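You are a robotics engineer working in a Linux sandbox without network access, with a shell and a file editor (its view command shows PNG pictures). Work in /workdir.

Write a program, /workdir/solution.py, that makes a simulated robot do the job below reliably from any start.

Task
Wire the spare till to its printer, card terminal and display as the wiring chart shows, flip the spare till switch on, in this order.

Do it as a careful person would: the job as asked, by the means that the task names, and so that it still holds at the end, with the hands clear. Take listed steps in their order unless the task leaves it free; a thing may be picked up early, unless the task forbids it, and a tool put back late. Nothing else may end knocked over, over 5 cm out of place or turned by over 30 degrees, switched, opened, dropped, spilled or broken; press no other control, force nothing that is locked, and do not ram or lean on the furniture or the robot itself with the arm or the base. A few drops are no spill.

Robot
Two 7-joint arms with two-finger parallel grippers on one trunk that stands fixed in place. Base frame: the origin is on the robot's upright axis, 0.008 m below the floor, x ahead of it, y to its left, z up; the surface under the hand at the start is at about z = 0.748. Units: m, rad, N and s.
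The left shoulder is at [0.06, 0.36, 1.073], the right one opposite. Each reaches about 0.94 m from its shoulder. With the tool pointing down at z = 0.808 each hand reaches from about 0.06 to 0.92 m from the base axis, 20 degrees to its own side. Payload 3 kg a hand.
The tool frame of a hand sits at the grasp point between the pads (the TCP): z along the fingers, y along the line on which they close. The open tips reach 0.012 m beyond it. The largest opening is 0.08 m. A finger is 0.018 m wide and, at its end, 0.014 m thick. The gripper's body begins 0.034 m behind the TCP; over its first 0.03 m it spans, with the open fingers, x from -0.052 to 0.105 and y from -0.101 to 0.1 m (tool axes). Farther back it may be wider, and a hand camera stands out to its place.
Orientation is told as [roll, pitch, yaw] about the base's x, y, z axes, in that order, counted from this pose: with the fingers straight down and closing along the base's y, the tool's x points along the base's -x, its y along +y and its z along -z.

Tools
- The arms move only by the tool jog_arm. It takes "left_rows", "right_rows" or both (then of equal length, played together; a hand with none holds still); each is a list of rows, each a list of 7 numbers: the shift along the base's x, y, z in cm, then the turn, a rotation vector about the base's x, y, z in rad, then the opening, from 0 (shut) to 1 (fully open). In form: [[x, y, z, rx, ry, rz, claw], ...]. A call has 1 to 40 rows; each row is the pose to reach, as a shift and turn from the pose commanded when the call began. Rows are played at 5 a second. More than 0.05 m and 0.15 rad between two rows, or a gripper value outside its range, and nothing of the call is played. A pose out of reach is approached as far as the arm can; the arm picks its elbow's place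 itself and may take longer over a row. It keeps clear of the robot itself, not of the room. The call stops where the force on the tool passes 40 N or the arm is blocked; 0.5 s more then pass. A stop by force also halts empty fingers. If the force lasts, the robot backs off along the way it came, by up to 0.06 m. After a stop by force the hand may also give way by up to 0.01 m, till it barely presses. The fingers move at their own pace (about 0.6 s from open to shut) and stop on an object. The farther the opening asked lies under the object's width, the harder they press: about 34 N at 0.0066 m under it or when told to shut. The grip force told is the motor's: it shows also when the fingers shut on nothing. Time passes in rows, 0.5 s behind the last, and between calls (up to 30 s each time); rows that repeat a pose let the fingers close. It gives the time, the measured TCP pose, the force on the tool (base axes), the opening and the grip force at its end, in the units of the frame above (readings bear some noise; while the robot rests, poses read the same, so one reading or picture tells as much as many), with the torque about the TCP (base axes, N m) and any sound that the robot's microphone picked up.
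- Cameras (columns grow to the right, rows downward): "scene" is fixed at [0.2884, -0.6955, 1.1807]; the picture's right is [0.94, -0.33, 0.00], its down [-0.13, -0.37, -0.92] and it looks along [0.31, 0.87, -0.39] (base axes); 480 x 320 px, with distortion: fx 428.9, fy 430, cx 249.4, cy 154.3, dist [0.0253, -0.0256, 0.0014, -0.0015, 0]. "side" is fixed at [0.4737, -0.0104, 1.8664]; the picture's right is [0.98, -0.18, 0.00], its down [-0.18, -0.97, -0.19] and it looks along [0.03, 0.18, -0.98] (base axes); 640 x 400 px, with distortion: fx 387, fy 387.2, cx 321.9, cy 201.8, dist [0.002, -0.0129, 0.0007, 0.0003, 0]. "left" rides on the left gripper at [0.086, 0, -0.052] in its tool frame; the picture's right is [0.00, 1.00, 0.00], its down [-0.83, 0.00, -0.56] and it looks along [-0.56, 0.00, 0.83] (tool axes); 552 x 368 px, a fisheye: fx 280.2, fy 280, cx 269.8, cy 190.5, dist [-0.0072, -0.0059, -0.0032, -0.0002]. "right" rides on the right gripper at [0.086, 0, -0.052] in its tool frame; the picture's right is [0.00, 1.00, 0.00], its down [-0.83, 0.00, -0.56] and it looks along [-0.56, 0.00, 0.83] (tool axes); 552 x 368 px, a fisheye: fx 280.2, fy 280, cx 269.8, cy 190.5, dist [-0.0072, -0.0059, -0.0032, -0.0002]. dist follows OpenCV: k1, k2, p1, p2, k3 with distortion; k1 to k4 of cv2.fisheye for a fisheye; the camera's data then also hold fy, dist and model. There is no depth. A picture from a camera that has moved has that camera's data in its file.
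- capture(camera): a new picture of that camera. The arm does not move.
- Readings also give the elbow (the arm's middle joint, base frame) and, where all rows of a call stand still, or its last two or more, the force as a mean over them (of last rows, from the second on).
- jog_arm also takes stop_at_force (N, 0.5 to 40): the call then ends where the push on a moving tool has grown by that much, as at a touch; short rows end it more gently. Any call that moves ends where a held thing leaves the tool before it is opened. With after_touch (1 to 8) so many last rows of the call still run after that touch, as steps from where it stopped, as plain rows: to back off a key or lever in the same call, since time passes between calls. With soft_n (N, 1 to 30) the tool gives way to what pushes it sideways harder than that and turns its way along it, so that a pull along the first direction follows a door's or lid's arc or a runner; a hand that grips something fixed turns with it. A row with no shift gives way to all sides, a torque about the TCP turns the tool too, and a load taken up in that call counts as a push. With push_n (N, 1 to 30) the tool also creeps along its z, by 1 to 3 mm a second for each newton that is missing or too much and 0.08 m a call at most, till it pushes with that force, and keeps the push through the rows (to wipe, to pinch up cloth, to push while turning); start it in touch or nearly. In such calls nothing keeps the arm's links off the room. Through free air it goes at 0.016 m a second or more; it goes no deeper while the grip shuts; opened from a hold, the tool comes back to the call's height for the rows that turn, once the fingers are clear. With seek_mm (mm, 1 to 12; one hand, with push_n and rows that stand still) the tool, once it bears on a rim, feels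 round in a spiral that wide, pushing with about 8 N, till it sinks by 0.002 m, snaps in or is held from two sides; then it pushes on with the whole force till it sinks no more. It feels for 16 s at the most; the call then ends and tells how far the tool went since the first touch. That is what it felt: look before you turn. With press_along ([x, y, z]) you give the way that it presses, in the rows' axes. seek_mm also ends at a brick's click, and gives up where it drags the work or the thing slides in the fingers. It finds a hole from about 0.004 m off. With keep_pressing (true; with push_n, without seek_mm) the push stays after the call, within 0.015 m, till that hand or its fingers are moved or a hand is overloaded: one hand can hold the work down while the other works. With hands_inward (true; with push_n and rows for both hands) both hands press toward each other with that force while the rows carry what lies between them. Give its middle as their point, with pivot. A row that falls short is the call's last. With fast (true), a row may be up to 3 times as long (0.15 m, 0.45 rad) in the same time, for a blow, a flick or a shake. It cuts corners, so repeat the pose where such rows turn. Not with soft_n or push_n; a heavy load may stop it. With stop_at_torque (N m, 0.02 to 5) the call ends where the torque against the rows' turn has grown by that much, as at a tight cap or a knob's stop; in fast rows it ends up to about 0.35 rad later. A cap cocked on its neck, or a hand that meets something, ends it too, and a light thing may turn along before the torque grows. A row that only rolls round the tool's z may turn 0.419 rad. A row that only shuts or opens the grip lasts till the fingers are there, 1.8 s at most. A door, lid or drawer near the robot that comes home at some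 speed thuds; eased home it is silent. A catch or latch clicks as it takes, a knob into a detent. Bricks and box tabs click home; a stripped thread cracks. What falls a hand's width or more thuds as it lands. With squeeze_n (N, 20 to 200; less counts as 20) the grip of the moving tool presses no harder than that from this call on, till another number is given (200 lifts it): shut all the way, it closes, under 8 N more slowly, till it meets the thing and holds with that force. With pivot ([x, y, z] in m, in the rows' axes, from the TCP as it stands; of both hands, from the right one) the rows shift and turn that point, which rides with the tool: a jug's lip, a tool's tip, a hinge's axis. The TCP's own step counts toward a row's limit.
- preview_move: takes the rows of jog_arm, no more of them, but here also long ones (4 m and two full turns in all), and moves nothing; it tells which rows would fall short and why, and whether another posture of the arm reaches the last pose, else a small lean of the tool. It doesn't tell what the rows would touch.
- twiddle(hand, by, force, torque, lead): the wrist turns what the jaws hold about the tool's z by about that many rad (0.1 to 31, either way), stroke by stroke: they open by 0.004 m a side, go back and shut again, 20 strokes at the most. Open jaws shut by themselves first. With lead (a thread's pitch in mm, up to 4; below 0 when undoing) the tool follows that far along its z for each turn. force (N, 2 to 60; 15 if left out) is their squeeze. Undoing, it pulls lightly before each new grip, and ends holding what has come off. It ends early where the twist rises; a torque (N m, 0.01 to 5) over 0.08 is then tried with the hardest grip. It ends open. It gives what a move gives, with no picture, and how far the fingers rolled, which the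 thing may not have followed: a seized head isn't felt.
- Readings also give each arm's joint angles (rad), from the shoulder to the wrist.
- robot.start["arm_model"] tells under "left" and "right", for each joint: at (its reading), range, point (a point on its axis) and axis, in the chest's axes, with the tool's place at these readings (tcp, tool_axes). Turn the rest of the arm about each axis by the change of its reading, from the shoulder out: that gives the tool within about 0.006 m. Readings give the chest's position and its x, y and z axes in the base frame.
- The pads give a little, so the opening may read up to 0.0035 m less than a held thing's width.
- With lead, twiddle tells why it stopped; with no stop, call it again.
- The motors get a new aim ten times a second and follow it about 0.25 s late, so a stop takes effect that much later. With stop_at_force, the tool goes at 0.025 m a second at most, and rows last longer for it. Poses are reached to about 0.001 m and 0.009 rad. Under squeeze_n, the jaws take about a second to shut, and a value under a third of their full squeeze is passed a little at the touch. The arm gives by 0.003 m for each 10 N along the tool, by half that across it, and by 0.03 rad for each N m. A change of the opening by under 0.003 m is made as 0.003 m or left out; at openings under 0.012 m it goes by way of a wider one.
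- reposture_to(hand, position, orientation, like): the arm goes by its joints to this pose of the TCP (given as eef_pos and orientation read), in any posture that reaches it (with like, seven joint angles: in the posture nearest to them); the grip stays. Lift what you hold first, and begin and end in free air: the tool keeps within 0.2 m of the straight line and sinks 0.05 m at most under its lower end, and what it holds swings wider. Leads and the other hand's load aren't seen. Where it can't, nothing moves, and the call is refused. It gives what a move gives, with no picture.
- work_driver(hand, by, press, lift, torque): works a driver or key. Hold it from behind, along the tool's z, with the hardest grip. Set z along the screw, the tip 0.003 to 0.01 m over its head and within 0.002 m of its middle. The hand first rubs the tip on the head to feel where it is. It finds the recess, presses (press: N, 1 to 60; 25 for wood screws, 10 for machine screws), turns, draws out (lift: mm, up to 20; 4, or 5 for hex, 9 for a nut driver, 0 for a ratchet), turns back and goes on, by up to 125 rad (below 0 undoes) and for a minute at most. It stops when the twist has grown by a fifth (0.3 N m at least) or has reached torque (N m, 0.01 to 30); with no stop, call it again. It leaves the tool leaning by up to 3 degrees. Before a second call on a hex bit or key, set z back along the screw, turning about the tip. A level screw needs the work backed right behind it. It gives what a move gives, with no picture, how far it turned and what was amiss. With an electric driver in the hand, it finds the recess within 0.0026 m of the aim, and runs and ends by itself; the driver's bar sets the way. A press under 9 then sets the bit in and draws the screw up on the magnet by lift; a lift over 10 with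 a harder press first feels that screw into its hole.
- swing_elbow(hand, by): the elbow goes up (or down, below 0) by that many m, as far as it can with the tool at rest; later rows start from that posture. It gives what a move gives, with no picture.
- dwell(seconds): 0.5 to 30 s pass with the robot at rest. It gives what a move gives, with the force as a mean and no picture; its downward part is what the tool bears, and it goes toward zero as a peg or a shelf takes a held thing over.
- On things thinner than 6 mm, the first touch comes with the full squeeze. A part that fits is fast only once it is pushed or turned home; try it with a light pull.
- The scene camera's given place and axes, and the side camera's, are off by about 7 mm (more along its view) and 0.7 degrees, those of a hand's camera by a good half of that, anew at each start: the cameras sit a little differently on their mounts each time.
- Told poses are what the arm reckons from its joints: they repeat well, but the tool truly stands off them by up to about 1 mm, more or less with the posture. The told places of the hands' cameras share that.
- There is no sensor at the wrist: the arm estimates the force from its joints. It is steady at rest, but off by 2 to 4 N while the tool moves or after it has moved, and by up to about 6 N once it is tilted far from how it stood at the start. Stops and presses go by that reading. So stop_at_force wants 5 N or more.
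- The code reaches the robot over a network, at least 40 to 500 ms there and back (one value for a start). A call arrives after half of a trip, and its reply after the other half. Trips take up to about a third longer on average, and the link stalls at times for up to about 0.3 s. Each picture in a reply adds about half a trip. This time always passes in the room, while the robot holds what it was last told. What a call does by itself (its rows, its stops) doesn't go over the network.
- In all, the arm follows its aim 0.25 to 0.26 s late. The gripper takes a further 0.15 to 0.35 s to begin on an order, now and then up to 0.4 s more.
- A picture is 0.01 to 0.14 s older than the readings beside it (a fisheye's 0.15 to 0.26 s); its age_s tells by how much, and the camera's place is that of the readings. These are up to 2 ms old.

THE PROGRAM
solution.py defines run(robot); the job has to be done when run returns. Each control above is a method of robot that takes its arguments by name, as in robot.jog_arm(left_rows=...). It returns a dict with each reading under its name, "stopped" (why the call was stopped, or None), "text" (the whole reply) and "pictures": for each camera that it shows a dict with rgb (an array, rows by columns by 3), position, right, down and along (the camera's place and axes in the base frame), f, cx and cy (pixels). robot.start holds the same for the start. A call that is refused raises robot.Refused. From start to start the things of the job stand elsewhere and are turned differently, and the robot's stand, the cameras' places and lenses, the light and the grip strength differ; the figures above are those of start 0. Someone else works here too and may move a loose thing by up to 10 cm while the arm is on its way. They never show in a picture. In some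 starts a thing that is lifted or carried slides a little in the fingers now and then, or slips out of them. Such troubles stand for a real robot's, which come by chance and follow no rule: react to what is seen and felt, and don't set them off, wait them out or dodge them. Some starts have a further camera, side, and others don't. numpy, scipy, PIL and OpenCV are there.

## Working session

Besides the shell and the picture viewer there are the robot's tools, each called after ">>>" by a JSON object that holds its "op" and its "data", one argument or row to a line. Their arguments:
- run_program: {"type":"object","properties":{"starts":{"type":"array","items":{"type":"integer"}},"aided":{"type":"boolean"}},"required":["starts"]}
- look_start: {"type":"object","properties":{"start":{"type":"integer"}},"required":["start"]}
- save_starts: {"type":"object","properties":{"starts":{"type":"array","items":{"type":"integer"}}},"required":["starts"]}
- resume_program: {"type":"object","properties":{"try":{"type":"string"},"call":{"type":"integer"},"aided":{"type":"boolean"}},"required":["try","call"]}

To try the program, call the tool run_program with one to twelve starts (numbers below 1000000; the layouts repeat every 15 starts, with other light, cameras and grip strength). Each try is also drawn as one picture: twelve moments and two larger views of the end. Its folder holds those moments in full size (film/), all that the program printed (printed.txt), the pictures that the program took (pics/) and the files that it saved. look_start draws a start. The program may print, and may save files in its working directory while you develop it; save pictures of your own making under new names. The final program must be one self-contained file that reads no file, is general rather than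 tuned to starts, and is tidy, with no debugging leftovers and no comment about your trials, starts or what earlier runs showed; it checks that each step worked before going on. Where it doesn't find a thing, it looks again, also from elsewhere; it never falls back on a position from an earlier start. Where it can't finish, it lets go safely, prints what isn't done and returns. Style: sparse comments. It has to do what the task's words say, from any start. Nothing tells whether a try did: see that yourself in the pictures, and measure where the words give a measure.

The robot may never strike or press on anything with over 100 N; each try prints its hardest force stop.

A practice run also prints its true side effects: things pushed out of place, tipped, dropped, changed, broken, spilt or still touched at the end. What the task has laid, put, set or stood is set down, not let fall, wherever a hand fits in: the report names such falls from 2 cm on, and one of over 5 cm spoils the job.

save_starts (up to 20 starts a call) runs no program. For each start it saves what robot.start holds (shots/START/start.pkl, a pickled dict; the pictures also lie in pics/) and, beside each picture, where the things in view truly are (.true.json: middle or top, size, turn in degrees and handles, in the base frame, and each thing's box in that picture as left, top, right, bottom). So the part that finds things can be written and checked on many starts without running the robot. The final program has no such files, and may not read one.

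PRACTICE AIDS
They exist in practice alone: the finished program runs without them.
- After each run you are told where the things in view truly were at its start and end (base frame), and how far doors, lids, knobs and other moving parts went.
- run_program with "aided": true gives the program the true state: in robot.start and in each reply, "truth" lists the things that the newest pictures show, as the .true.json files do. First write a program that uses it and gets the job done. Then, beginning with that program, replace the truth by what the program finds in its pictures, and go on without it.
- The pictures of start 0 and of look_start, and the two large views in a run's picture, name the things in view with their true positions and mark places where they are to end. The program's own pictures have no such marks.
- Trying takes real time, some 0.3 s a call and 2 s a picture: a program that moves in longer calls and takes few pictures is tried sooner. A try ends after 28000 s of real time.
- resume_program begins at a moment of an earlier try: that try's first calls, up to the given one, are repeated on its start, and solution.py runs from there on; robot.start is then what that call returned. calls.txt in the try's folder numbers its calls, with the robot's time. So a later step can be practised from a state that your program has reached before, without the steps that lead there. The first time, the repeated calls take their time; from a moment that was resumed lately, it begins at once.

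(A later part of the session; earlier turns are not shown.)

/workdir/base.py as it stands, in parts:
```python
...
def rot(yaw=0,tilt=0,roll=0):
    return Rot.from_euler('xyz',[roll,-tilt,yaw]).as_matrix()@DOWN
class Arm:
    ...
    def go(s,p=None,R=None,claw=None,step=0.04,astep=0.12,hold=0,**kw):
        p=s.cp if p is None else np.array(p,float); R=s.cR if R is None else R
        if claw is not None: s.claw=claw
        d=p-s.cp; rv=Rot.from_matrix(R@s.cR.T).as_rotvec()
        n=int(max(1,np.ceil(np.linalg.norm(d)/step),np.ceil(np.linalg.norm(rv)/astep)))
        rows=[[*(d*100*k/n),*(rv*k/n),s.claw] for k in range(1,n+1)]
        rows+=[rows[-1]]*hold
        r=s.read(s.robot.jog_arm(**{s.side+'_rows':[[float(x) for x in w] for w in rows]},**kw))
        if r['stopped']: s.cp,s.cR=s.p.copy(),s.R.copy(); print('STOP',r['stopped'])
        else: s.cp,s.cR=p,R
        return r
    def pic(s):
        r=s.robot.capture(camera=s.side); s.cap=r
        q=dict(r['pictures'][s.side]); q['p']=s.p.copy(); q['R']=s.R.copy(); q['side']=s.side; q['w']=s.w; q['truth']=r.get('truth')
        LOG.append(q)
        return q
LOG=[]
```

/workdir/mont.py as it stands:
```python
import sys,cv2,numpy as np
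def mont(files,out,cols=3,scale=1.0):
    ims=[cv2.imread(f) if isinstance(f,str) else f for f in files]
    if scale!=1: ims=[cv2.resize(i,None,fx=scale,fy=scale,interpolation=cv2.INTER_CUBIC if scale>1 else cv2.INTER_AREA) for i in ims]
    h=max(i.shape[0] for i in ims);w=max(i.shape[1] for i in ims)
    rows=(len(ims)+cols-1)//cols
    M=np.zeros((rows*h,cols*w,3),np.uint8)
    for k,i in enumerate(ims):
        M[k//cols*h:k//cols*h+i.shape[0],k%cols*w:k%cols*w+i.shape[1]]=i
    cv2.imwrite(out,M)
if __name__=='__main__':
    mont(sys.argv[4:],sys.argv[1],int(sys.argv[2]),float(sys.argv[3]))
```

View /workdir/v/a.png

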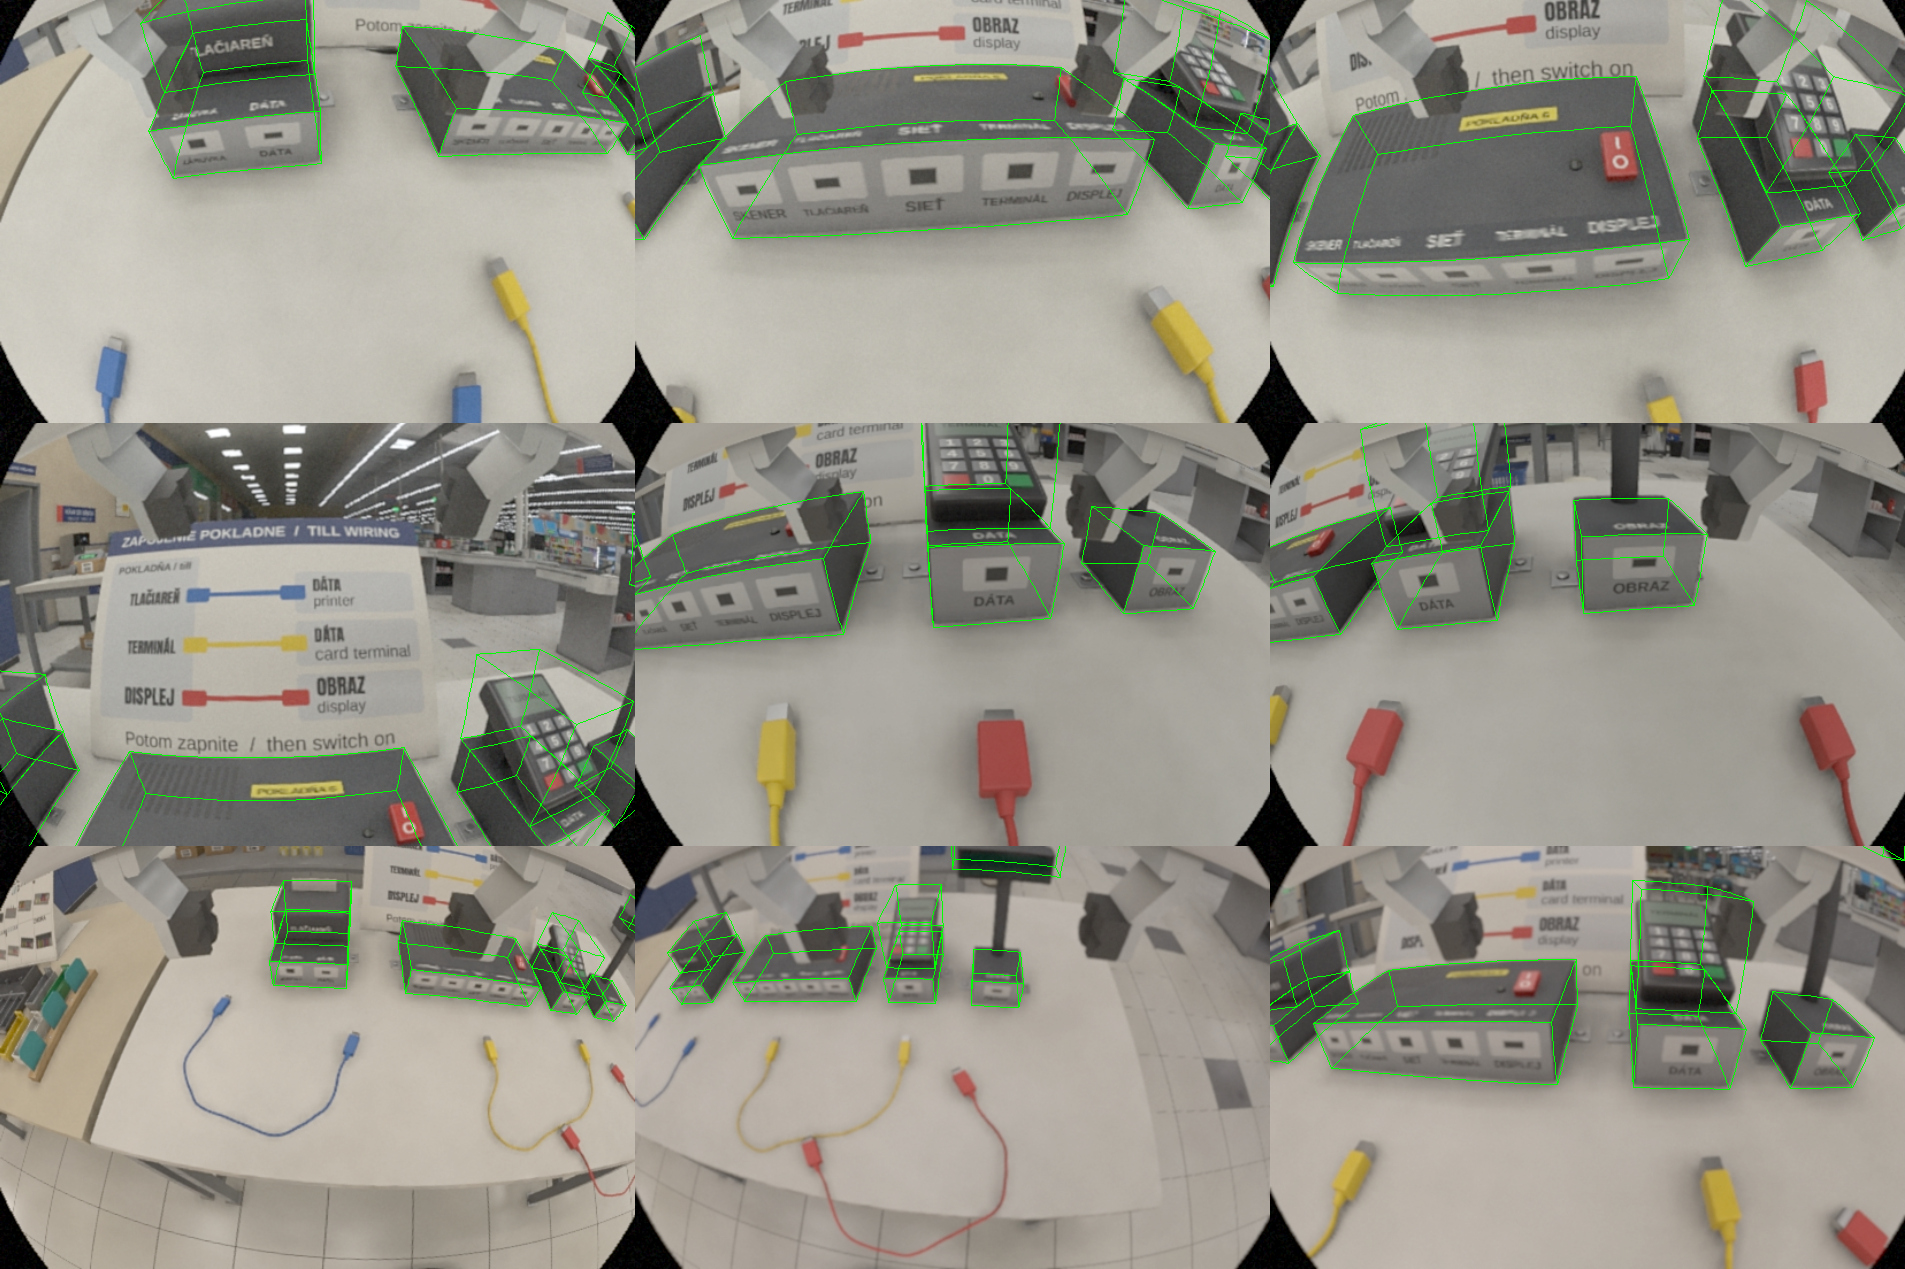

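```bash
cd /workdir; cat base.py > solution.py; cat >> solution.py <<'E'
np.set_printoptions(precision=1,suppress=True,linewidth=170)
DIM={'blue':(.017,.011,.009,.0005),'yellow':(.015,.013,.013,-.0015),'red':(.021,.012,.009,.0005)}
def extra(r): return [l for l in r['text'].split('\n') if not l.startswith(('left','right','chest','time'))]
def run(robot):
    L,R=Arm(robot,'left'),Arm(robot,'right')
    o=np.array([.741,.1861,.7842]); yaw=.1058; tz=o[2]-.036
    Rr=Rot.from_euler('z',yaw).as_matrix(); n=Rr[:,0]; up=np.array([0,0,1.]); T=0.25
    R.go([0.5,-0.35,1.0],rot())
    k=0
    for col,A,ys in[('blue',L,(.27,.05)),('yellow',L,(-.05,-.23)),('red',R,(-.1,-.37))]:
        if A is R: L.go([0.5,0.4,1.0],rot())
        w,h,tip,off=DIM[col]
        for j,y in enumerate(ys):
            A.go(o+Rr@[-.22,np.mean(ys)+.05,.2],rot()); q=A.pic()
            P=sorted([t for t in q['truth'] if t['name']==col+' plug' and t['centre'][2]<tz+.02],key=lambda t:-t['centre'][1]); print(P)
            t=P[0]; a=np.radians(t['yaw']+90); d=np.array([np.cos(a),np.sin(a),0])
            c=np.array(t['centre'])+d*off; c[2]=tz+h/2
            g=c-d*.004; g[2]=tz+.015
            A.go(g+up*.03,rot(a,T),claw=(w+.016)/.08,hold=1); A.pic()
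            A.go(g,stop_at_force=8); A.pic()
            r=A.go(claw=0,hold=2); print('grip',A.w,r[A.side+'_grip_force'],A.f,extra(r)); A.pic()
            r=A.go(g+up*.03,step=.01,hold=1); A.pic(); print('lift',A.w,A.f,extra(r))
            rel=Rr@Rot.from_euler('z',-a).apply(g-c)
            seat=o+Rr@[-.017,y,0]+rel
            r=A.go(seat-n*(tip+.03),rot(yaw,T),step=.015,hold=1); q=A.pic(); print('pre',A.f,extra(r),[t for t in q['truth'] if t['name']==col+' plug'])
            r=A.go(seat-n*(tip+.003),step=.015,hold=1); A.pic()
            if j==0:
                for s in np.arange(-tip-.001,.006,.0015):
                    r=A.go(seat+n*s,hold=2); print(round(s*1e3,1),(A.p-seat)@Rr*1e3,A.f@Rr,r[A.side+'_moment'],extra(r))
                    if A.f@n<-28: break
            else:
                r=A.go(hold=4,push_n=26,seek_mm=3,press_along=[float(x) for x in n]); print('seek',(A.p-seat)@Rr*1e3,A.f@Rr,extra(r))
                A.cp=A.p.copy()
            A.pic()
            r=A.go(claw=(w+.012)/.08,hold=2); print('open',(A.p-seat)@Rr*1e3,A.f@Rr,extra(r))
            r=A.go(A.cp+up*.03-n*.01,step=.015,hold=1); q=A.pic(); print([(np.array(t['centre'])-o)@Rr*1e3 for t in q['truth'] if t['name']==col+' plug'])
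    A=R
    s=o+Rr@[.055+.009,-.1,.031+.012]
    A.go(A.cp+up*.06); A.go(s+up*.03,rot(yaw,0.0),claw=0); A.pic()
    r=A.go(s-up*.01,step=.003,stop_at_force=12); print('sw',(A.p-s)@Rr*1e3,A.f,extra(r))
    A.go(s+up*.03,claw=1,hold=1);A.pic()
    robot.capture(camera='side')
    pickle.dump(LOG,open('log.pkl','wb'))
E
```

```text
(no output)
```

>>> {"op": "run_program", "data": {
  "starts": [0],
  "aided": true
}}

```text
start 0: the program ran to its end; ended at 209 s after 156 calls; force stops 0; side effects: none; picture: runs/006_start0/film.png
truly, at the start (base frame, m): blue lead middle [0.406, 0.452, 0.749]; blue plug middle [0.533, 0.559, 0.753], turned -94.0 degrees; blue plug middle [0.518, 0.33, 0.753], turned -94.0 degrees; yellow lead middle [0.51, 0.141, 0.75]; yellow plug middle [0.595, 0.286, 0.754], turned -74.0 degrees; yellow plug middle [0.66, 0.065, 0.754], turned -74.0 degrees; red lead middle [0.542, -0.153, 0.75]; red plug middle [0.663, -0.039, 0.754], turned -90.0 degrees; red plug middle [0.661, -0.269, 0.754], turned -90.0 degrees; spare till switch middle [0.806, 0.093, 0.81], turned to -12.0 degrees (shut -12.0, open 12.0)
truly, at the end (base frame, m): blue lead middle [0.607, 0.298, 0.763]; blue plug middle [0.695, 0.453, 0.784], turned -84.0 degrees; blue plug middle [0.718, 0.234, 0.784], turned -83.0 degrees; yellow lead middle [0.641, 0.093, 0.776]; yellow plug middle [0.731, 0.135, 0.784], turned -84.0 degrees; yellow plug middle [0.75, -0.043, 0.784], turned -86.0 degrees; red lead middle [0.636, -0.059, 0.763]; red plug middle [0.734, 0.085, 0.784], turned -84.0 degrees; red plug middle [0.763, -0.183, 0.784], turned -85.0 degrees; spare till switch middle [0.806, 0.093, 0.81], turned to -12.0 degrees (shut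 -12.0, open 12.0); wiring chart middle [1.026, 0.231, 0.881], turned -85.0 degrees
truly, parts that move: spare till switch turns from -12 (shut) to 12 (open) degrees: -12 at the start, -12 to -12 on the way, -12 at the end

pre [ 2.1 -2.7 -1.7] [] [{'name': 'red plug', 'centre': [0.695, 0.08, 0.784], 'size': [0.021, 0.012, 0.053], 'yaw': -84.0, 'tilt': 90, 'foot_top_z': [0.778, 0.79]}, {'name': 'red plug', 'centre': [0.662, -0.264, 0.754], 'size': [0.021, 0.012, 0.053], 'yaw': -115.0, 'tilt': 90, 'foot_top_z': [0.748, 0.76]}]
-10.0 [-10.   -1.   -0.5] [-0.2 -3.1 -2.3] [-0.1, 0.03, -0.07] []
-8.5 [-8.9 -0.8  0.3] [-2.1 -3.8 -1.8] [-0.07, 0.11, -0.11] []
-7.0 [-8.5 -0.3  0.3] [-4.7 -3.8 -1.1] [-0.02, 0.07, -0.06] []
-5.5 [-6.7  0.2  0.3] [-5.8 -4.5 -1.3] [0.1, 0.03, 0.0] []
-4.0 [-6.4  0.2  0.4] [-8.2 -4.5 -1.1] [0.11, 0.06, 0.01] []
-2.5 [-5.4  0.1  0.2] [-9.6 -3.7 -0.9] [0.01, 0.04, -0.06] []
-1.0 [-4.7  0.7  0.3] [-12.9  -5.    0.1] [-0.06, 0.07, -0.03] []
0.5 [-2.3  0.3  0.3] [-9.6 -3.8 -0.7] [-0.2, -0.1, -0.03] []
2.0 [-0.9  0.4  0.4] [-9.9 -3.7  0.4] [-0.04, -0.05, -0.01] ['heard: snap']
3.5 [-0.2  0.5  0.4] [-13.7  -5.8   1. ] [0.0, 0.0, -0.07] []
5.0 [-0.1  0.5  0.4] [-19.   -6.7   2.3] [0.0, -0.02, -0.03] []
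open [ 0.   0.8 -0.6] [ 0.1 -0.7 -1.8] []
[array([-17.6, -99.8,  -0.2]), array([-125. , -438.4,  -30.2])]
[{'name': 'red plug', 'centre': [0.663, -0.263, 0.754], 'size': [0.021, 0.012, 0.053], 'yaw': -123.0, 'tilt': 90, 'foot_top_z': [0.748, 0.76]}]
grip 0.02 33.9 [0.3 1.5 0.6] []
lift 0.02 [ 0.6 -0.3 -2.9] []
pre [ 0.3 -0.5 -1.4] [] [{'name': 'red plug', 'centre': [0.734, 0.085, 0.784], 'size': [0.021, 0.012, 0.053], 'yaw': -84.0, 'tilt': 90, 'foot_top_z': [0.778, 0.79]}, {'name': 'red plug', 'centre': [0.724, -0.188, 0.784], 'size': [0.021, 0.012, 0.053], 'yaw': -84.0, 'tilt': 90, 'foot_top_z': [0.778, 0.79]}]
STOP stopped in row 5 (right hand): it sank and bears again, or is held from two sides; the commanded pose is now the measured one
seek [ 0.6  0.9 -0.1] [ 0.2  0.8 -2.8] ['the right tool went since the first touch: [0.0068, 0.0012, -0.0001]', 'heard: snap', 'stopped in row 5 (right hand): it sank and bears again, or is held from two sides; the commanded pose is now the measured one']
open [ 0.6  0.9 -0.1] [ 0.1  1.3 -1.7] []
[array([-17.6, -99.8,  -0.2]), array([ -17.1, -369.4,   -0.2])]
STOP stopped in row 10 (right hand): the force on the tool changed by as much as was asked; the commanded pose now lies on the row's line, as far along as the tool got
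sw [-31.2 -85.9  18.6] [-1.   0.8  0.8] ["stopped in row 10 (right hand): the force on the tool changed by as much as was asked; the commanded pose now lies on the row's line, as far along as the tool got"]
```

```bash
cd /workdir; cut -c1-330 runs/006_start0/printed.txt | head -75; python3 - <<'E'
import pickle,cv2,numpy as np
from mont import mont
L=pickle.load(open('runs/006_start0/log.pkl','rb'))
ims=[np.ascontiguousarray(q['rgb'][::-1,::-1,::-1]) for q in L]
print(len(ims))
mont([ims[i] for i in (1,3,5,7,8,18,23,24,26,36,45,54)],'v/a.png',3,1.0)
E
```

```text
[{'name': 'blue plug', 'centre': [0.533, 0.559, 0.753], 'size': [0.017, 0.011, 0.053], 'yaw': -94.0, 'tilt': 90, 'foot_top_z': [0.748, 0.759]}, {'name': 'blue plug', 'centre': [0.518, 0.33, 0.753], 'size': [0.017, 0.011, 0.053], 'yaw': -94.0, 'tilt': 90, 'foot_top_z': [0.748, 0.759]}]
grip 0.0162 33.5 [-2.3  0.2 -0.4] []
lift 0.0162 [-0.7 -0.2 -1.6] []
pre [-0.1 -0.6  0.1] [] [{'name': 'blue plug', 'centre': [0.656, 0.448, 0.784], 'size': [0.017, 0.011, 0.053], 'yaw': -84.0, 'tilt': 90, 'foot_top_z': [0.778, 0.789]}, {'name': 'blue plug', 'centre': [0.518, 0.33, 0.753], 'size': [0.017, 0.011, 0.053], 'yaw': -94.0, 'tilt': 90, 'foot_top_z': [0.748, 0.759]}]
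-10.0 [-9.8  0.2 -0.3] [ 0.  -0.5  0.1] [-0.1, 0.16, -0.04] []
-8.5 [-8.6 -0.3 -0. ] [-0.2  0.5  0.9] [-0.16, 0.15, -0.04] []
-7.0 [-7.9 -0.   0.1] [-3.8 -1.3  1.4] [-0.11, 0.11, -0.01] []
-5.5 [-6.8  0.  -0. ] [-6.  -0.4  0.9] [-0.13, 0.02, 0.01] []
-4.0 [-6.4  0.1  0.1] [-8.7 -0.9  1.5] [-0.09, 0.01, 0.02] []
-2.5 [-5.6  0.3  0.3] [-11.1  -2.1   1.9] [-0.05, 0.03, 0.02] []
-1.0 [-4.5  0.1  0.2] [-11.6  -0.8   2.1] [-0.11, 0.14, 0.01] []
0.5 [-2.6  0.3 -0.1] [-10.   -0.7   0.6] [-0.06, 0.14, 0.0] []
2.0 [-2.1  0.3 -0. ] [-14.6  -0.8   2.3] [-0.07, 0.13, -0.01] []
3.5 [0.2 0.4 0.4] [-11.4  -0.8   1.5] [-0.09, 0.04, -0.04] ['heard: snap']
5.0 [0.2 0.4 0.4] [-14.6  -0.3   2.3] [-0.09, 0.02, -0.04] []
open [0.2 0.4 0.4] [-0.8 -0.3 -1.5] []
[array([-17.6, 270.3,  -0.2]), array([-206.7,  165.7,  -31.2])]
[{'name': 'blue plug', 'centre': [0.518, 0.329, 0.753], 'size': [0.017, 0.011, 0.053], 'yaw': -92.0, 'tilt': 90, 'foot_top_z': [0.748, 0.759]}]
grip 0.0162 34.2 [-1.2 -1.1 -0.3] []
lift 0.0162 [-0.8 -1.  -1.6] []
pre [-1.1  0.4 -2.6] [] [{'name': 'blue plug', 'centre': [0.695, 0.453, 0.784], 'size': [0.017, 0.011, 0.053], 'yaw': -84.0, 'tilt': 90, 'foot_top_z': [0.778, 0.79]}, {'name': 'blue plug', 'centre': [0.68, 0.23, 0.784], 'size': [0.017, 0.011, 0.053], 'yaw': -84.0, 'tilt': 90, 'foot_top_z': [0.779, 0.79]}]
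STOP stopped in row 5 (left hand): it sank and bears again, or is held from two sides; the commanded pose is now the measured one
seek [0.3 0.7 0.3] [-2.3 -1.7 -1.8] ['the left tool went since the first touch: [0.0066, 0.0008, 0.0003]', 'heard: snap', 'stopped in row 5 (left hand): it sank and bears again, or is held from two sides; the commanded pose is now the measured one']
open [ 0.2  0.8 -0.6] [-2.2 -1.9 -0.4] []
[array([-17.6, 270.3,  -0.2]), array([-17.8,  50.1,  -0.2])]
[{'name': 'yellow plug', 'centre': [0.595, 0.286, 0.754], 'size': [0.015, 0.013, 0.057], 'yaw': -74.0, 'tilt': 90, 'foot_top_z': [0.748, 0.761]}, {'name': 'yellow plug', 'centre': [0.66, 0.065, 0.754], 'size': [0.015, 0.013, 0.057], 'yaw': -74.0, 'tilt': 90, 'foot_top_z': [0.748, 0.761]}]
grip 0.0143 33.6 [-1.5  0.2 -0.3] []
lift 0.0143 [ 0.7 -0.5 -1. ] []
pre [-0.4 -1.  -0.4] [] [{'name': 'yellow plug', 'centre': [0.688, 0.13, 0.784], 'size': [0.015, 0.013, 0.057], 'yaw': -84.0, 'tilt': 90, 'foot_top_z': [0.777, 0.791]}, {'name': 'yellow plug', 'centre': [0.66, 0.065, 0.754], 'size': [0.015, 0.013, 0.057], 'yaw': -72.0, 'tilt': 90, 'foot_top_z': [0.748, 0.761]}]
-14.0 [-13.6   0.4  -0.8] [-0.1 -1.3 -0.4] [0.12, 0.13, 0.07] []
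-12.5 [-12.5  -0.1  -0.5] [-1.2 -1.3 -1.3] [0.11, 0.04, 0.1] []
-11.0 [-10.3   0.1  -0.8] [-1.4 -1.4 -2.1] [0.13, 0.1, 0.15] []
-9.5 [-9.8  0.1 -0.8] [-2.6  0.2 -1.8] [0.05, 0.13, 0.15] []
-8.0 [-8.4  0.  -0.8] [-5.  -0.1 -1.6] [0.05, 0.03, 0.13] []
-6.5 [-8.2  0.3 -0.7] [-7.7  0.  -1.2] [0.09, 0.01, 0.15] []
-5.0 [-6.   0.2 -1. ] [-6.5  0.8 -1.4] [0.07, -0.07, 0.13] []
-3.5 [-4.9  0.2 -0.8] [-8.8  1.  -0.2] [0.03, 0.01, 0.09] []
-2.0 [-4.8  0.  -0.7] [-11.6   2.4   0.7] [0.01, 0.01, 0.11] []
-0.5 [-4.2 -0.  -0.6] [-15.    1.8   1.3] [0.03, -0.02, 0.09] []
1.0 [-1.9 -0.1 -0.7] [-12.4   1.9   0.5] [0.03, -0.07, 0.08] []
2.5 [ 0.7  0.3 -0.7] [-10.3   1.    0.7] [0.08, -0.06, 0.07] ['heard: snap']
4.0 [ 0.8  0.3 -0.7] [-15.5   2.1   2.3] [0.07, -0.05, 0.08] []
5.5 [ 0.9  0.2 -0.7] [-18.7   1.9   3. ] [0.1, -0.05, 0.09] []
open [ 0.9  0.2 -0.7] [-1.  -1.1 -1.2] []
[array([-15.3, -49.8,  -0.2]), array([ -93.3, -111.9,  -30.2])]
[{'name': 'yellow plug', 'centre': [0.66, 0.065, 0.754], 'size': [0.015, 0.013, 0.057], 'yaw': -72.0, 'tilt': 90, 'foot_top_z': [0.748, 0.761]}]
grip 0.0143 34.2 [-0.2 -1.7 -1.1] []
lift 0.0143 [-0.5 -1.6 -2.6] []
pre [ 0.3 -1.7 -1.6] [] [{'name': 'yellow plug', 'centre': [0.731, 0.135, 0.784], 'size': [0.015, 0.013, 0.057], 'yaw': -84.0, 'tilt': 90, 'foot_top_z': [0.777, 0.791]}, {'name': 'yellow plug', 'centre': [0.706, -0.049, 0.784], 'size': [0.015, 0.013, 0.057], 'yaw': -84.0, 'tilt': 90, 'foot_top_z': [0.777, 0.79]}]
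STOP stopped in row 5 (left hand): it sank and bears again, or is held from two sides; the commanded pose is now the measured one
seek [1.1 0.1 0.2] [ 0.7 -1.1 -1.4] ['the left tool went since the first touch: [0.0093, 0.001, 0.0007]', 'heard: snap', 'stopped in row 5 (left hand): it sank and bears again, or is held from two sides; the commanded pose is now the measured one']
open [1.1 0.1 0.2] [ 1.  -1.4 -1.3] []
[array([-15.3, -49.8,  -0.2]), array([ -15.3, -229.8,   -0.2])]
[{'name': 'red plug', 'centre': [0.663, -0.039, 0.754], 'size': [0.021, 0.012, 0.053], 'yaw': -90.0, 'tilt': 90, 'foot_top_z': [0.748, 0.76]}, {'name': 'red plug', 'centre': [0.661, -0.269, 0.754], 'size': [0.021, 0.012, 0.053], 'yaw': -90.0, 'tilt': 90, 'foot_top_z': [0.748, 0.76]}]
grip 0.02 33.9 [ 0.3  0.7 -0.6] []
lift 0.02 [ 1.   0.3 -3.1] []
pre [ 2.1 -2.7 -1.7] [] [{'name': 'red plug', 'centre': [0.695, 0.08, 0.784], 'size': [0.021, 0.012, 0.053], 'yaw': -84.0, 'tilt': 90, 'foot_top_z': [0.778, 0.79]}, {'name': 'red plug', 'centre': [0.662, -0.264, 0.754], 'size': [0.021, 0.012, 0.053], 'yaw': -115.0, 'tilt': 90, 'foot_top_z': [0.748, 0.76]}]
-10.0 [-10.   -1.   -0.5] [-0.2 -3.1 -2.3] [-0.1, 0.03, -0.07] []
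-8.5 [-8.9 -0.8  0.3] [-2.1 -3.8 -1.8] [-0.07, 0.11, -0.11] []
-7.0 [-8.5 -0.3  0.3] [-4.7 -3.8 -1.1] [-0.02, 0.07, -0.06] []
-5.5 [-6.7  0.2  0.3] [-5.8 -4.5 -1.3] [0.1, 0.03, 0.0] []
-4.0 [-6.4  0.2  0.4] [-8.2 -4.5 -1.1] [0.11, 0.06, 0.01] []
-2.5 [-5.4  0.1  0.2] [-9.6 -3.7 -0.9] [0.01, 0.04, -0.06] []
-1.0 [-4.7  0.7  0.3] [-12.9  -5.    0.1] [-0.06, 0.07, -0.03] []
0.5 [-2.3  0.3  0.3] [-9.6 -3.8 -0.7] [-0.2, -0.1, -0.03] []
2.0 [-0.9  0.4  0.4] [-9.9 -3.7  0.4] [-0.04, -0.05, -0.01] ['heard: snap']
3.5 [-0.2  0.5  0.4] [-13.7  -5.8   1. ] [0.0, 0.0, -0.07] []
5.0 [-0.1  0.5  0.4] [-19.   -6.7   2.3] [0.0, -0.02, -0.03] []
open [ 0.   0.8 -0.6] [ 0.1 -0.7 -1.8] []
[array([-17.6, -99.8,  -0.2]), array([-125. , -438.4,  -30.2])]
[{'name': 'red plug', 'centre': [0.663, -0.263, 0.754], 'size': [0.021, 0.012, 0.053], 'yaw': -123.0, 'tilt': 90, 'foot_top_z': [0.748, 0.76]}]
grip 0.02 33.9 [0.3 1.5 0.6] []
lift 0.02 [ 0.6 -0.3 -2.9] []
pre [ 0.3 -0.5 -1.4] [] [{'name': 'red plug', 'centre': [0.734, 0.085, 0.784], 'size': [0.021, 0.012, 0.053], 'yaw': -84.0, 'tilt': 90, 'foot_top_z': [0.778, 0.79]}, {'name': 'red plug', 'centre': [0.724, -0.188, 0.784], 'size': [0.021, 0.012, 0.053], 'yaw': -84.0, 'tilt': 90, 'foot_top_z': [0.778, 0.79]}]
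STOP stopped in row 5 (right hand): it sank and bears again, or is held from two sides; the commanded pose is now the measured one
56
```

View /workdir/v/a.png

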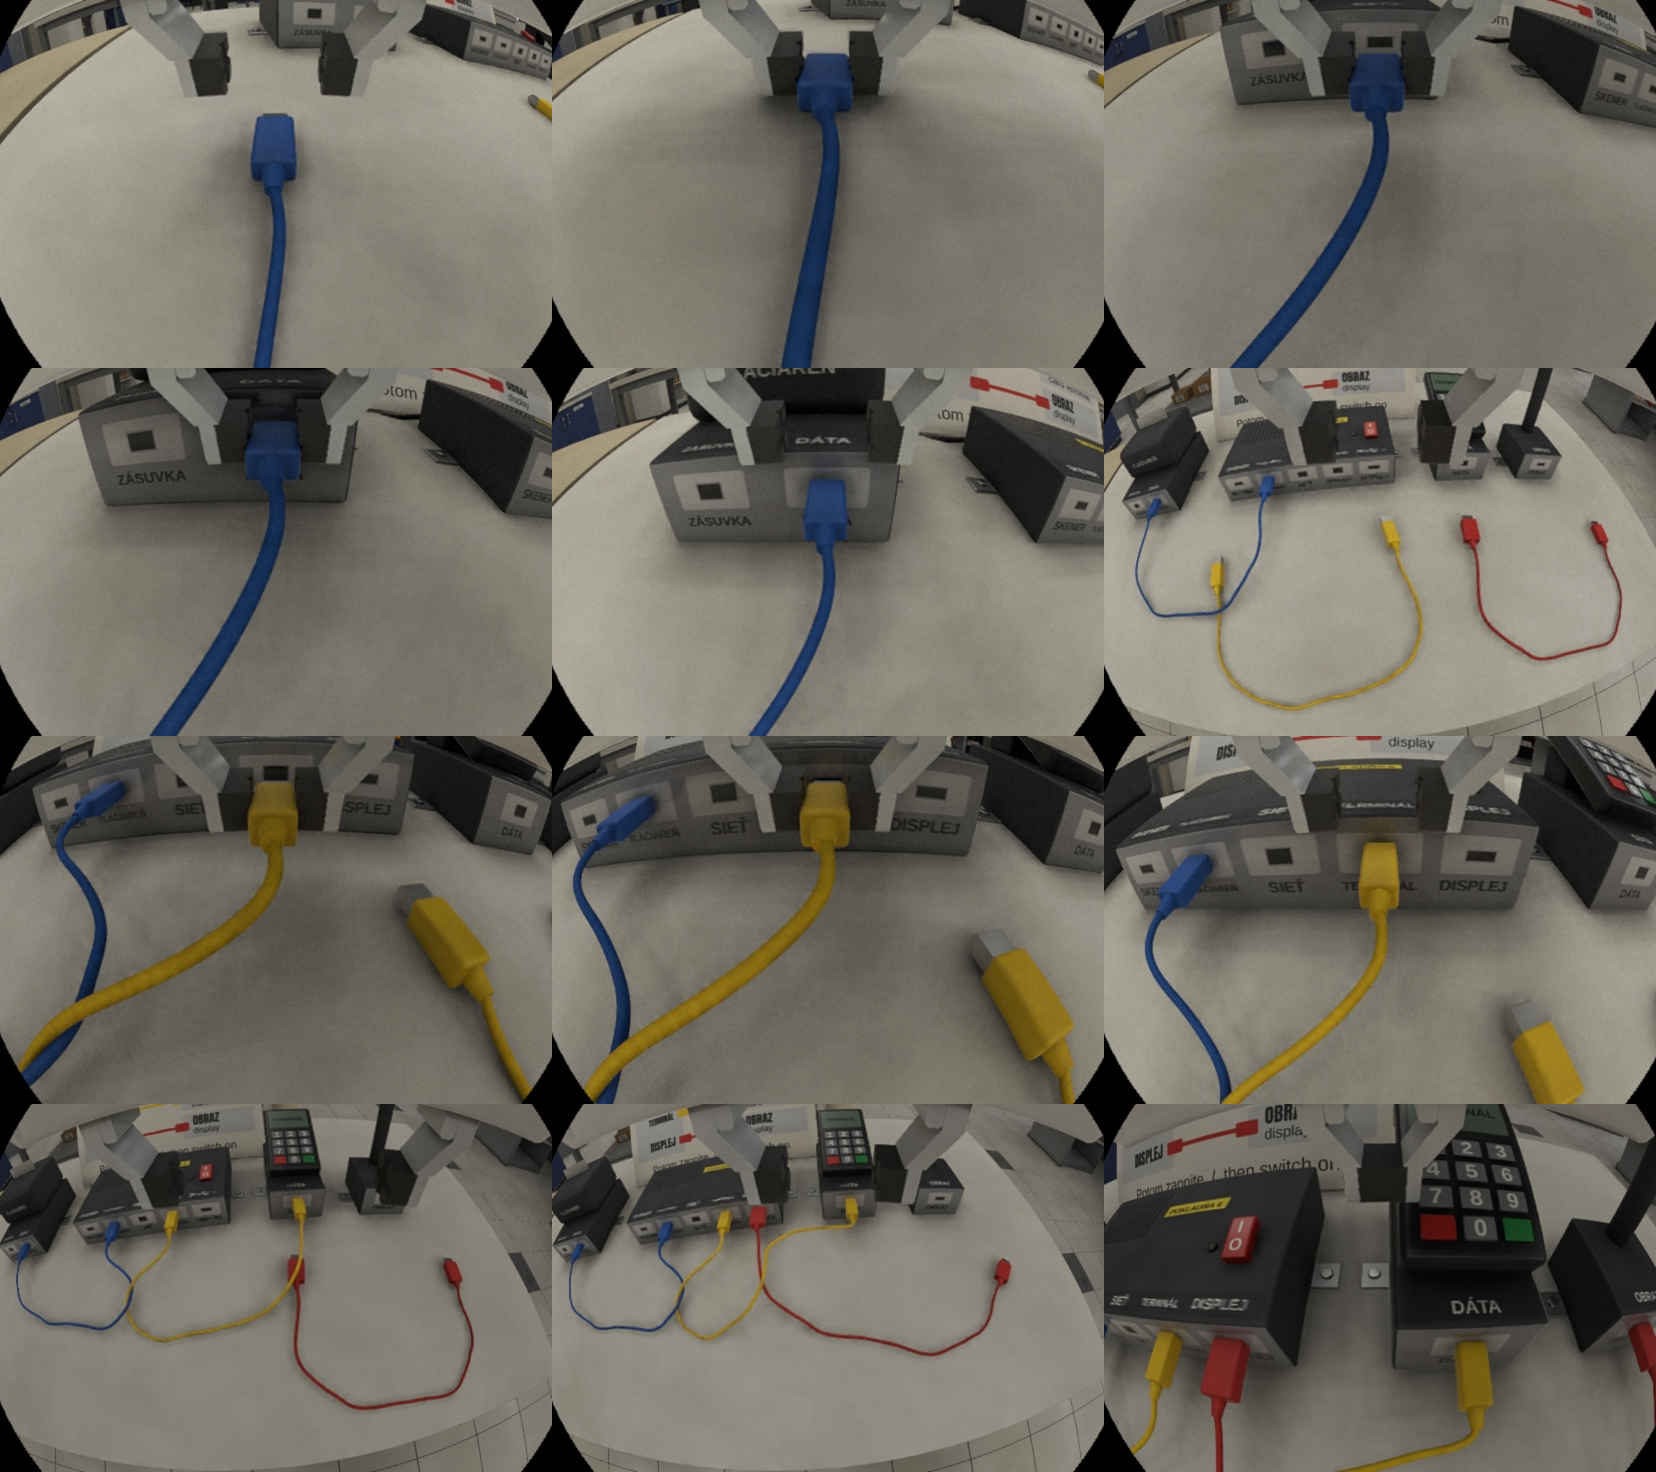

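```bash
cd /workdir; tail -14 runs/006_start0/calls.txt; python3 - <<'E'
import pickle,cv2,numpy as np
from base import *
np.set_printoptions(precision=1,suppress=True,linewidth=170)
L=pickle.load(open('runs/006_start0/log.pkl','rb'))
o=np.array([.741,.1861,.7842]); yaw=.1058;Rr=Rot.from_euler('z',yaw).as_matrix()
for q in L[-4:]: print((q['p']-o)@Rr*1e3,(q['position']-o)@Rr*1e3,q['along']*100,q['w'])
E
ls runs/006_start0/pics | tail -3
```

```text
143 181.3 s jog_arm
144 181.5 s capture
145 196.6 s jog_arm
146 196.8 s capture
147 198.7 s jog_arm
148 200.2 s jog_arm
149 200.4 s capture
150 201.6 s jog_arm
151 203.8 s jog_arm
152 204.1 s capture
153 206.9 s jog_arm
154 208.3 s jog_arm
155 208.5 s capture
156 208.8 s capture
[ -20.4 -369.1    8.9] [-116.4 -365.9   40.1] [ 72.7   4.8 -68.5] 0.02
[ -30.1 -369.2   38.6] [-126.2 -365.8   69.4] [ 72.8   4.7 -68.5] 0.0332
[  33.2 -185.2   79.8] [ -56.7 -183.7  126. ] [ 61.6   5.5 -78.6] 0.0
[  33.1 -185.    61.8] [ -57.3 -183.3  106.8] [ 61.6   5.5 -78.5] 0.0799
184_right.png
185_side.json
185_side.png
```

View /workdir/runs/006_start0/film.png

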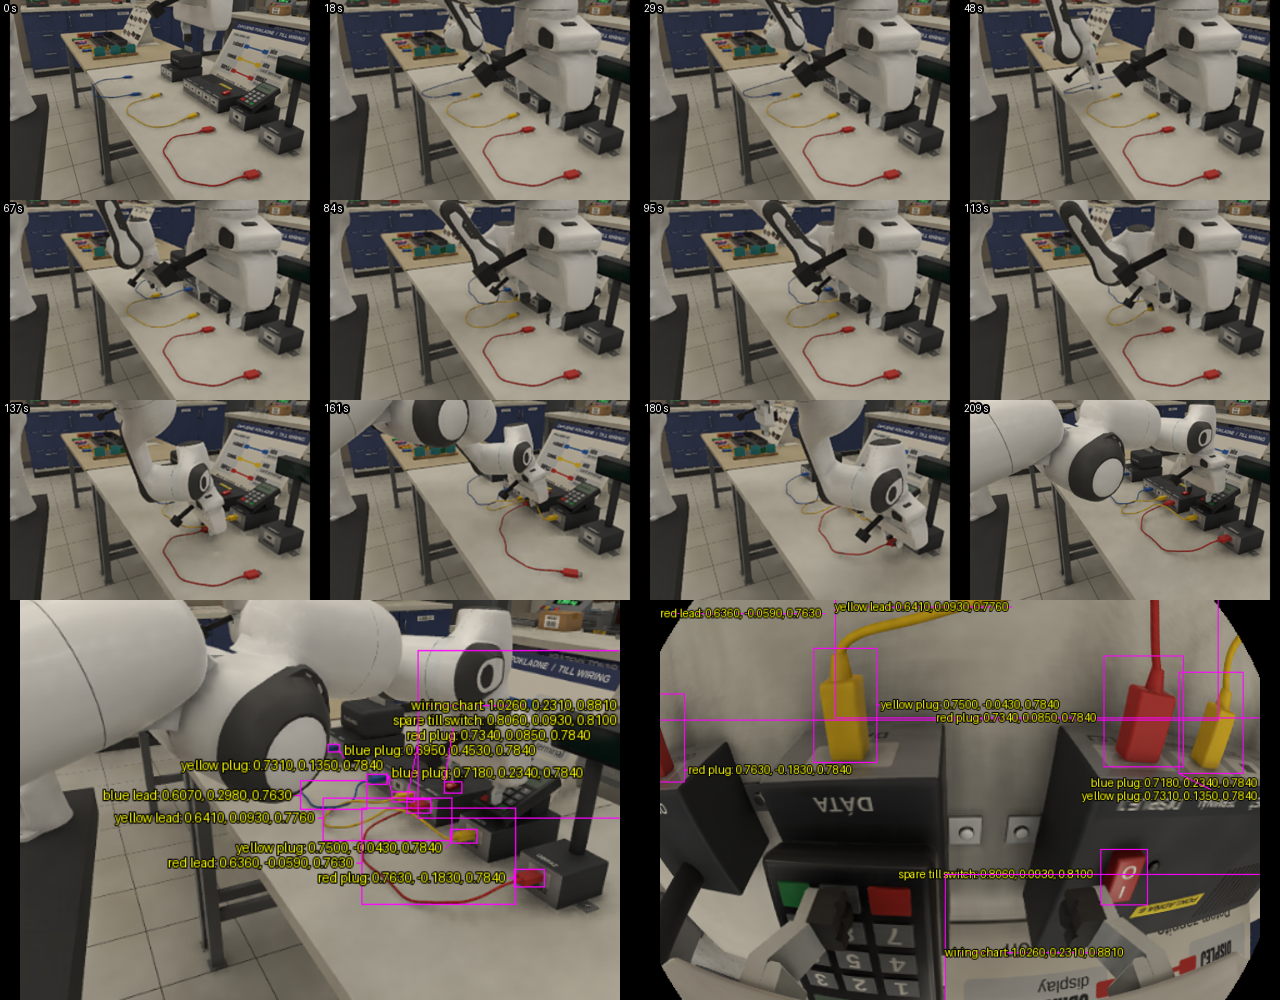

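```bash
cd /workdir; cat base.py > solution.py; cat >> solution.py <<'E'
np.set_printoptions(precision=1,suppress=True,linewidth=170)
DIM={'blue':(.017,.011,.009,.0005),'yellow':(.015,.013,.013,-.0015),'red':(.021,.012,.009,.0005)}
def extra(r): return [l[:150] for l in r['text'].split('\n') if not l.startswith(('left','right','chest','time'))]
def run(robot):
    L,R=Arm(robot,'left'),Arm(robot,'right')
    o=np.array([.741,.1861,.7842]); yaw=.1058; tz=o[2]-.036
    Rr=Rot.from_euler('z',yaw).as_matrix(); n=Rr[:,0]; up=np.array([0,0,1.]); T=0.25
    r=R.go([0.95,-0.5,1.1],rot()); print(R.p,extra(r),[k for k in r if not k.startswith(('left','right'))])
    R.cp,R.cR=R.p,R.R
    r=robot.preview_move(right_rows=[[-30,0,0,0,0,0,1],[30,0,0,0,0,0,1]]); print({k:v for k,v in r.items() if k!='truth'})
    r=robot.preview_move(right_rows=[[-30,0,0,0,0,0,1]]); print({k:v for k,v in r.items() if k!='truth'})
    R.go([0.4,-0.45,1.15],rot()); print(R.p*1e3)
    A=L
    for t in(0,.25):
        A.go(o+Rr@[-.075,0.02,.06],rot(yaw,t),claw=0.3); A.go(o+Rr@[-.075,0.02,-.021])
        r=A.go(o+Rr@[-.008,0.02,-.021],step=.005,stop_at_force=7); print('body',t,(A.p-o)@Rr*1e3,A.f,r['left_moment'])
        A.go(o+Rr@[-.075,0.02,-.021]);A.go(o+Rr@[-.075,0.02,.06])
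    s=o+Rr@[.055+.011,-.1,.031]
    Rs=rot(yaw-.2,.45); s=s-Rs@[.009,0,.012]
    A.go(s+up*.05-n*.02,Rs,claw=1,hold=1); A.pic()
    A.go(s+up*.02,claw=0,hold=2); A.pic()
    for d in np.arange(.006,-.015,-.0015):
        r=A.go(s+up*d,hold=2); print('sw',round(d*1e3,1),(A.p-s)@Rr*1e3,A.f,extra(r),[t['now'] for t in r['truth'] if 'switch' in t['name']])
        if A.f[2]>26: break
    A.go(s+up*.02); A.go(s+up*.05-n*.02,Rs,claw=1,hold=1); A.pic()
    A.go(s+up*.07,rot(yaw-.2,.2),hold=1); A.pic()
    for col,y in[('blue',.27),('yellow',-.05)]:
        w,h,tip,off=DIM[col]
        A.go(o+Rr@[-.22,.2,.2],rot()); q=A.pic()
        t=sorted([t for t in q['truth'] if t['name']==col+' plug' and t['centre'][2]<tz+.02],key=lambda t:-t['centre'][1])[0]
        a=np.radians(t['yaw']+90); d=np.array([np.cos(a),np.sin(a),0])
        c=np.array(t['centre'])+d*off; c[2]=tz+h/2
        g=c-d*.004; g[2]=tz+.015
        A.go(g+up*.03,rot(a,T),claw=(w+.016)/.08,hold=1)
        r=A.go(g-up*.008,step=.004,stop_at_force=7); print('table',(A.p-g)*1e3,A.f,extra(r)); A.go(g+up*.01);A.go(g)
        A.go(claw=0,hold=2); A.go(g+up*.03,step=.01,hold=1)
        rel=Rr@Rot.from_euler('z',-a).apply(g-c)
        mouth=o+Rr@[0,y,0]
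        for dy,dz,rv in[(0,0,(0,0,0)),(1.3,0,(0,0,0)),(-1.3,0,(0,0,0)),(0,1.3,(0,0,0)),(0,-1.3,(0,0,0)),(2.2,0,(0,0,0)),(-2.2,0,(0,0,0)),(0,2.2,(0,0,0)),(0,-2.2,(0,0,0)),(0,0,(.1,0,0)),(0,0,(0,.1,0)),(0,0,(0,0,.1)),(0,3.5,(0,0,0))]:
            Q=Rr@Rot.from_rotvec(rv).as_matrix()@Rr.T
            touch=mouth+Rr@[0,dy*1e-3,dz*1e-3]+Q@(rel-n*(.017+tip))
            A.go(touch-n*.012,Q@rot(yaw,T),step=.015); A.go(touch-n*.003,hold=1); p0=(A.p-touch)@Rr*1e3
            r=A.go(touch+n*(tip+.012),step=.002,stop_at_force=26); print(col,dy,dz,rv,p0,(A.p-touch)@Rr*1e3,A.f@Rr,[e[:30] for e in extra(r)])
            r=A.go(touch-n*.012,step=.002); print('   out',A.w,extra(r))
        A.pic()
        A.go(g+up*.03,rot(a,T),step=.015); A.go(g); A.go(claw=.5); A.go(g+up*.05)
    pickle.dump(LOG,open('log.pkl','wb'))
E
sed -i "s/; print('STOP',r\['stopped'\])//" solution.py
```

```text
(no output)
```

>>> {"op": "run_program", "data": {
  "starts": [0],
  "aided": true
}}

```text
start 0: the program ran to its end; ended at 304 s after 167 calls; force stops 0; side effects: none; picture: runs/007_start0/film.png
truly, at the start (base frame, m): blue lead middle [0.406, 0.452, 0.749]; blue plug middle [0.533, 0.559, 0.753], turned -94.0 degrees; blue plug middle [0.518, 0.33, 0.753], turned -94.0 degrees; yellow lead middle [0.51, 0.141, 0.75]; yellow plug middle [0.595, 0.286, 0.754], turned -74.0 degrees; yellow plug middle [0.66, 0.065, 0.754], turned -74.0 degrees; red lead middle [0.542, -0.153, 0.75]; red plug middle [0.663, -0.039, 0.754], turned -90.0 degrees; red plug middle [0.661, -0.269, 0.754], turned -90.0 degrees; spare till switch middle [0.806, 0.093, 0.81], turned to -12.0 degrees (shut -12.0, open 12.0)
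truly, at the end (base frame, m): blue lead middle [0.406, 0.453, 0.749]; blue plug middle [0.533, 0.558, 0.753], turned -94.0 degrees; blue plug middle [0.518, 0.329, 0.753], turned -92.0 degrees; yellow lead middle [0.516, 0.129, 0.75]; yellow plug middle [0.594, 0.286, 0.754], turned -70.0 degrees; yellow plug middle [0.659, 0.064, 0.754], turned -62.0 degrees; red lead middle [0.542, -0.153, 0.75]; red plug middle [0.663, -0.039, 0.754], turned -90.0 degrees; red plug middle [0.661, -0.269, 0.754], turned -90.0 degrees; spare till switch middle [0.807, 0.093, 0.81], turned to 12.0 degrees (shut -12.0, open 12.0); wiring chart middle [1.026, 0.231, 0.881], turned -85.0 degrees
truly, parts that move: spare till switch turns from -12 (shut) to 12 (open) degrees: -12 at the start, -12 to 12 on the way, 12 at the end
row 8 (left hand): ']
   out 0.0162 []
blue 0 0 (0, 0.1, 0) [-2.8 -0.   0.5] [ 6.6  0.3 -1.2] [ 3.7  0.2 -5.4] ['stopped in row 9 (left hand): ']
   out 0.0162 []
blue 0 0 (0, 0, 0.1) [-3.9 -0.2  1.4] [6.6 0.7 1.6] [-4.3 -1.7 -1.5] ['stopped in row 11 (left hand):']
   out 0.0162 []
blue 0 3.5 (0, 0, 0) [-2.3 -1.5 -0.2] [ 8.5  0.3 -1.6] [-6.  -1.2 -2.5] ['heard: snap', 'stopped in row 11 (left hand):']
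   out 0.0162 ['heard: pop']
table [ 0.7 -0.9 -1. ] [-0.5 -0.6  0.2] ["stopped in row 10 (left hand): the force on the tool changed by as much as was asked; the commanded pose now lies on the row's line, as far along as t"]
yellow 0 0 (0, 0, 0) [-3.7  0.2 -0.5] [13.2  0.  -0.2] [-3.9  1.6 -0.4] ['heard: snap', 'stopped in row 14 (left hand):']
   out 0.014 ['heard: pop']
yellow 1.3 0 (0, 0, 0) [-3.1 -0.8  0.3] [13.3 -1.1 -0.4] [-1.7 -2.7 -1.2] ['heard: snap', 'stopped in row 13 (left hand):']
   out 0.014 ['heard: pop']
yellow -1.3 0 (0, 0, 0) [-2.5  0.6  0.4] [13.3  1.3 -0. ] [-6.4  2.  -2. ] ['heard: snap', 'stopped in row 13 (left hand):']
   out 0.014 ['heard: pop']
yellow 0 1.3 (0, 0, 0) [-2.4 -0.8  0.3] [13.4 -0.1 -0.8] [-3.6 -0.  -3.8] ['heard: snap', 'stopped in row 13 (left hand):']
   out 0.014 ['heard: pop']
yellow 0 -1.3 (0, 0, 0) [-2.7 -0.4  0.7] [13.3  0.   1.7] [-5.8  2.4  0.1] ['heard: snap', 'stopped in row 13 (left hand):']
   out 0.014 ['heard: pop']
yellow 2.2 0 (0, 0, 0) [-2.3 -0.6 -0.4] [13.3 -1.9 -0. ] [-2.8 -2.7 -1.3] ['heard: snap', 'stopped in row 14 (left hand):']
   out 0.014 ['heard: pop']
yellow -2.2 0 (0, 0, 0) [-2.3  0.9 -0.5] [13.3  2.  -0.2] [-4.6  1.2  0. ] ['heard: snap', 'stopped in row 13 (left hand):']
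   out 0.014 ['heard: pop']
yellow 0 2.2 (0, 0, 0) [-2.1 -1.4 -0.5] [13.4 -0.  -1.2] [-6.3  2.6 -0.9] ['heard: snap', 'stopped in row 13 (left hand):']
   out 0.014 ['heard: pop']
yellow 0 -2.2 (0, 0, 0) [-2.7 -1.   1. ] [ 1.9 -0.4  1.3] [-3.1  2.1  0.5] ['stopped in row 7 (left hand): ']
   out 0.014 []
yellow 0 0 (0.1, 0, 0) [-3.7 -0.3 -0.8] [ 2.9 -0.3  0.1] [-5.3  1.4  0.9] ['stopped in row 8 (left hand): ']
   out 0.014 []
yellow 0 0 (0, 0.1, 0) [-3.1 -0.2 -1. ] [14.1  0.3 -2.7] [-3.9  1.1 -2.3] ['heard: snap', 'stopped in row 14 (left hand):']
   out 0.014 ['heard: pop']
yellow 0 0 (0, 0, 0.1) [-3.1 -0.7  2.6] [ 1.4 -1.3  1.8] [-3.9  0.5  0.4] ['stopped in row 8 (left hand): ']
   out 0.014 []
yellow 0 3.5 (0, 0, 0) [-2.9  0.9  0.7] [ 1.7  0.4 -0.5] [-1.3  0.4  1.4] ['stopped in row 8 (left hand): ']
   out 0.014 []
```

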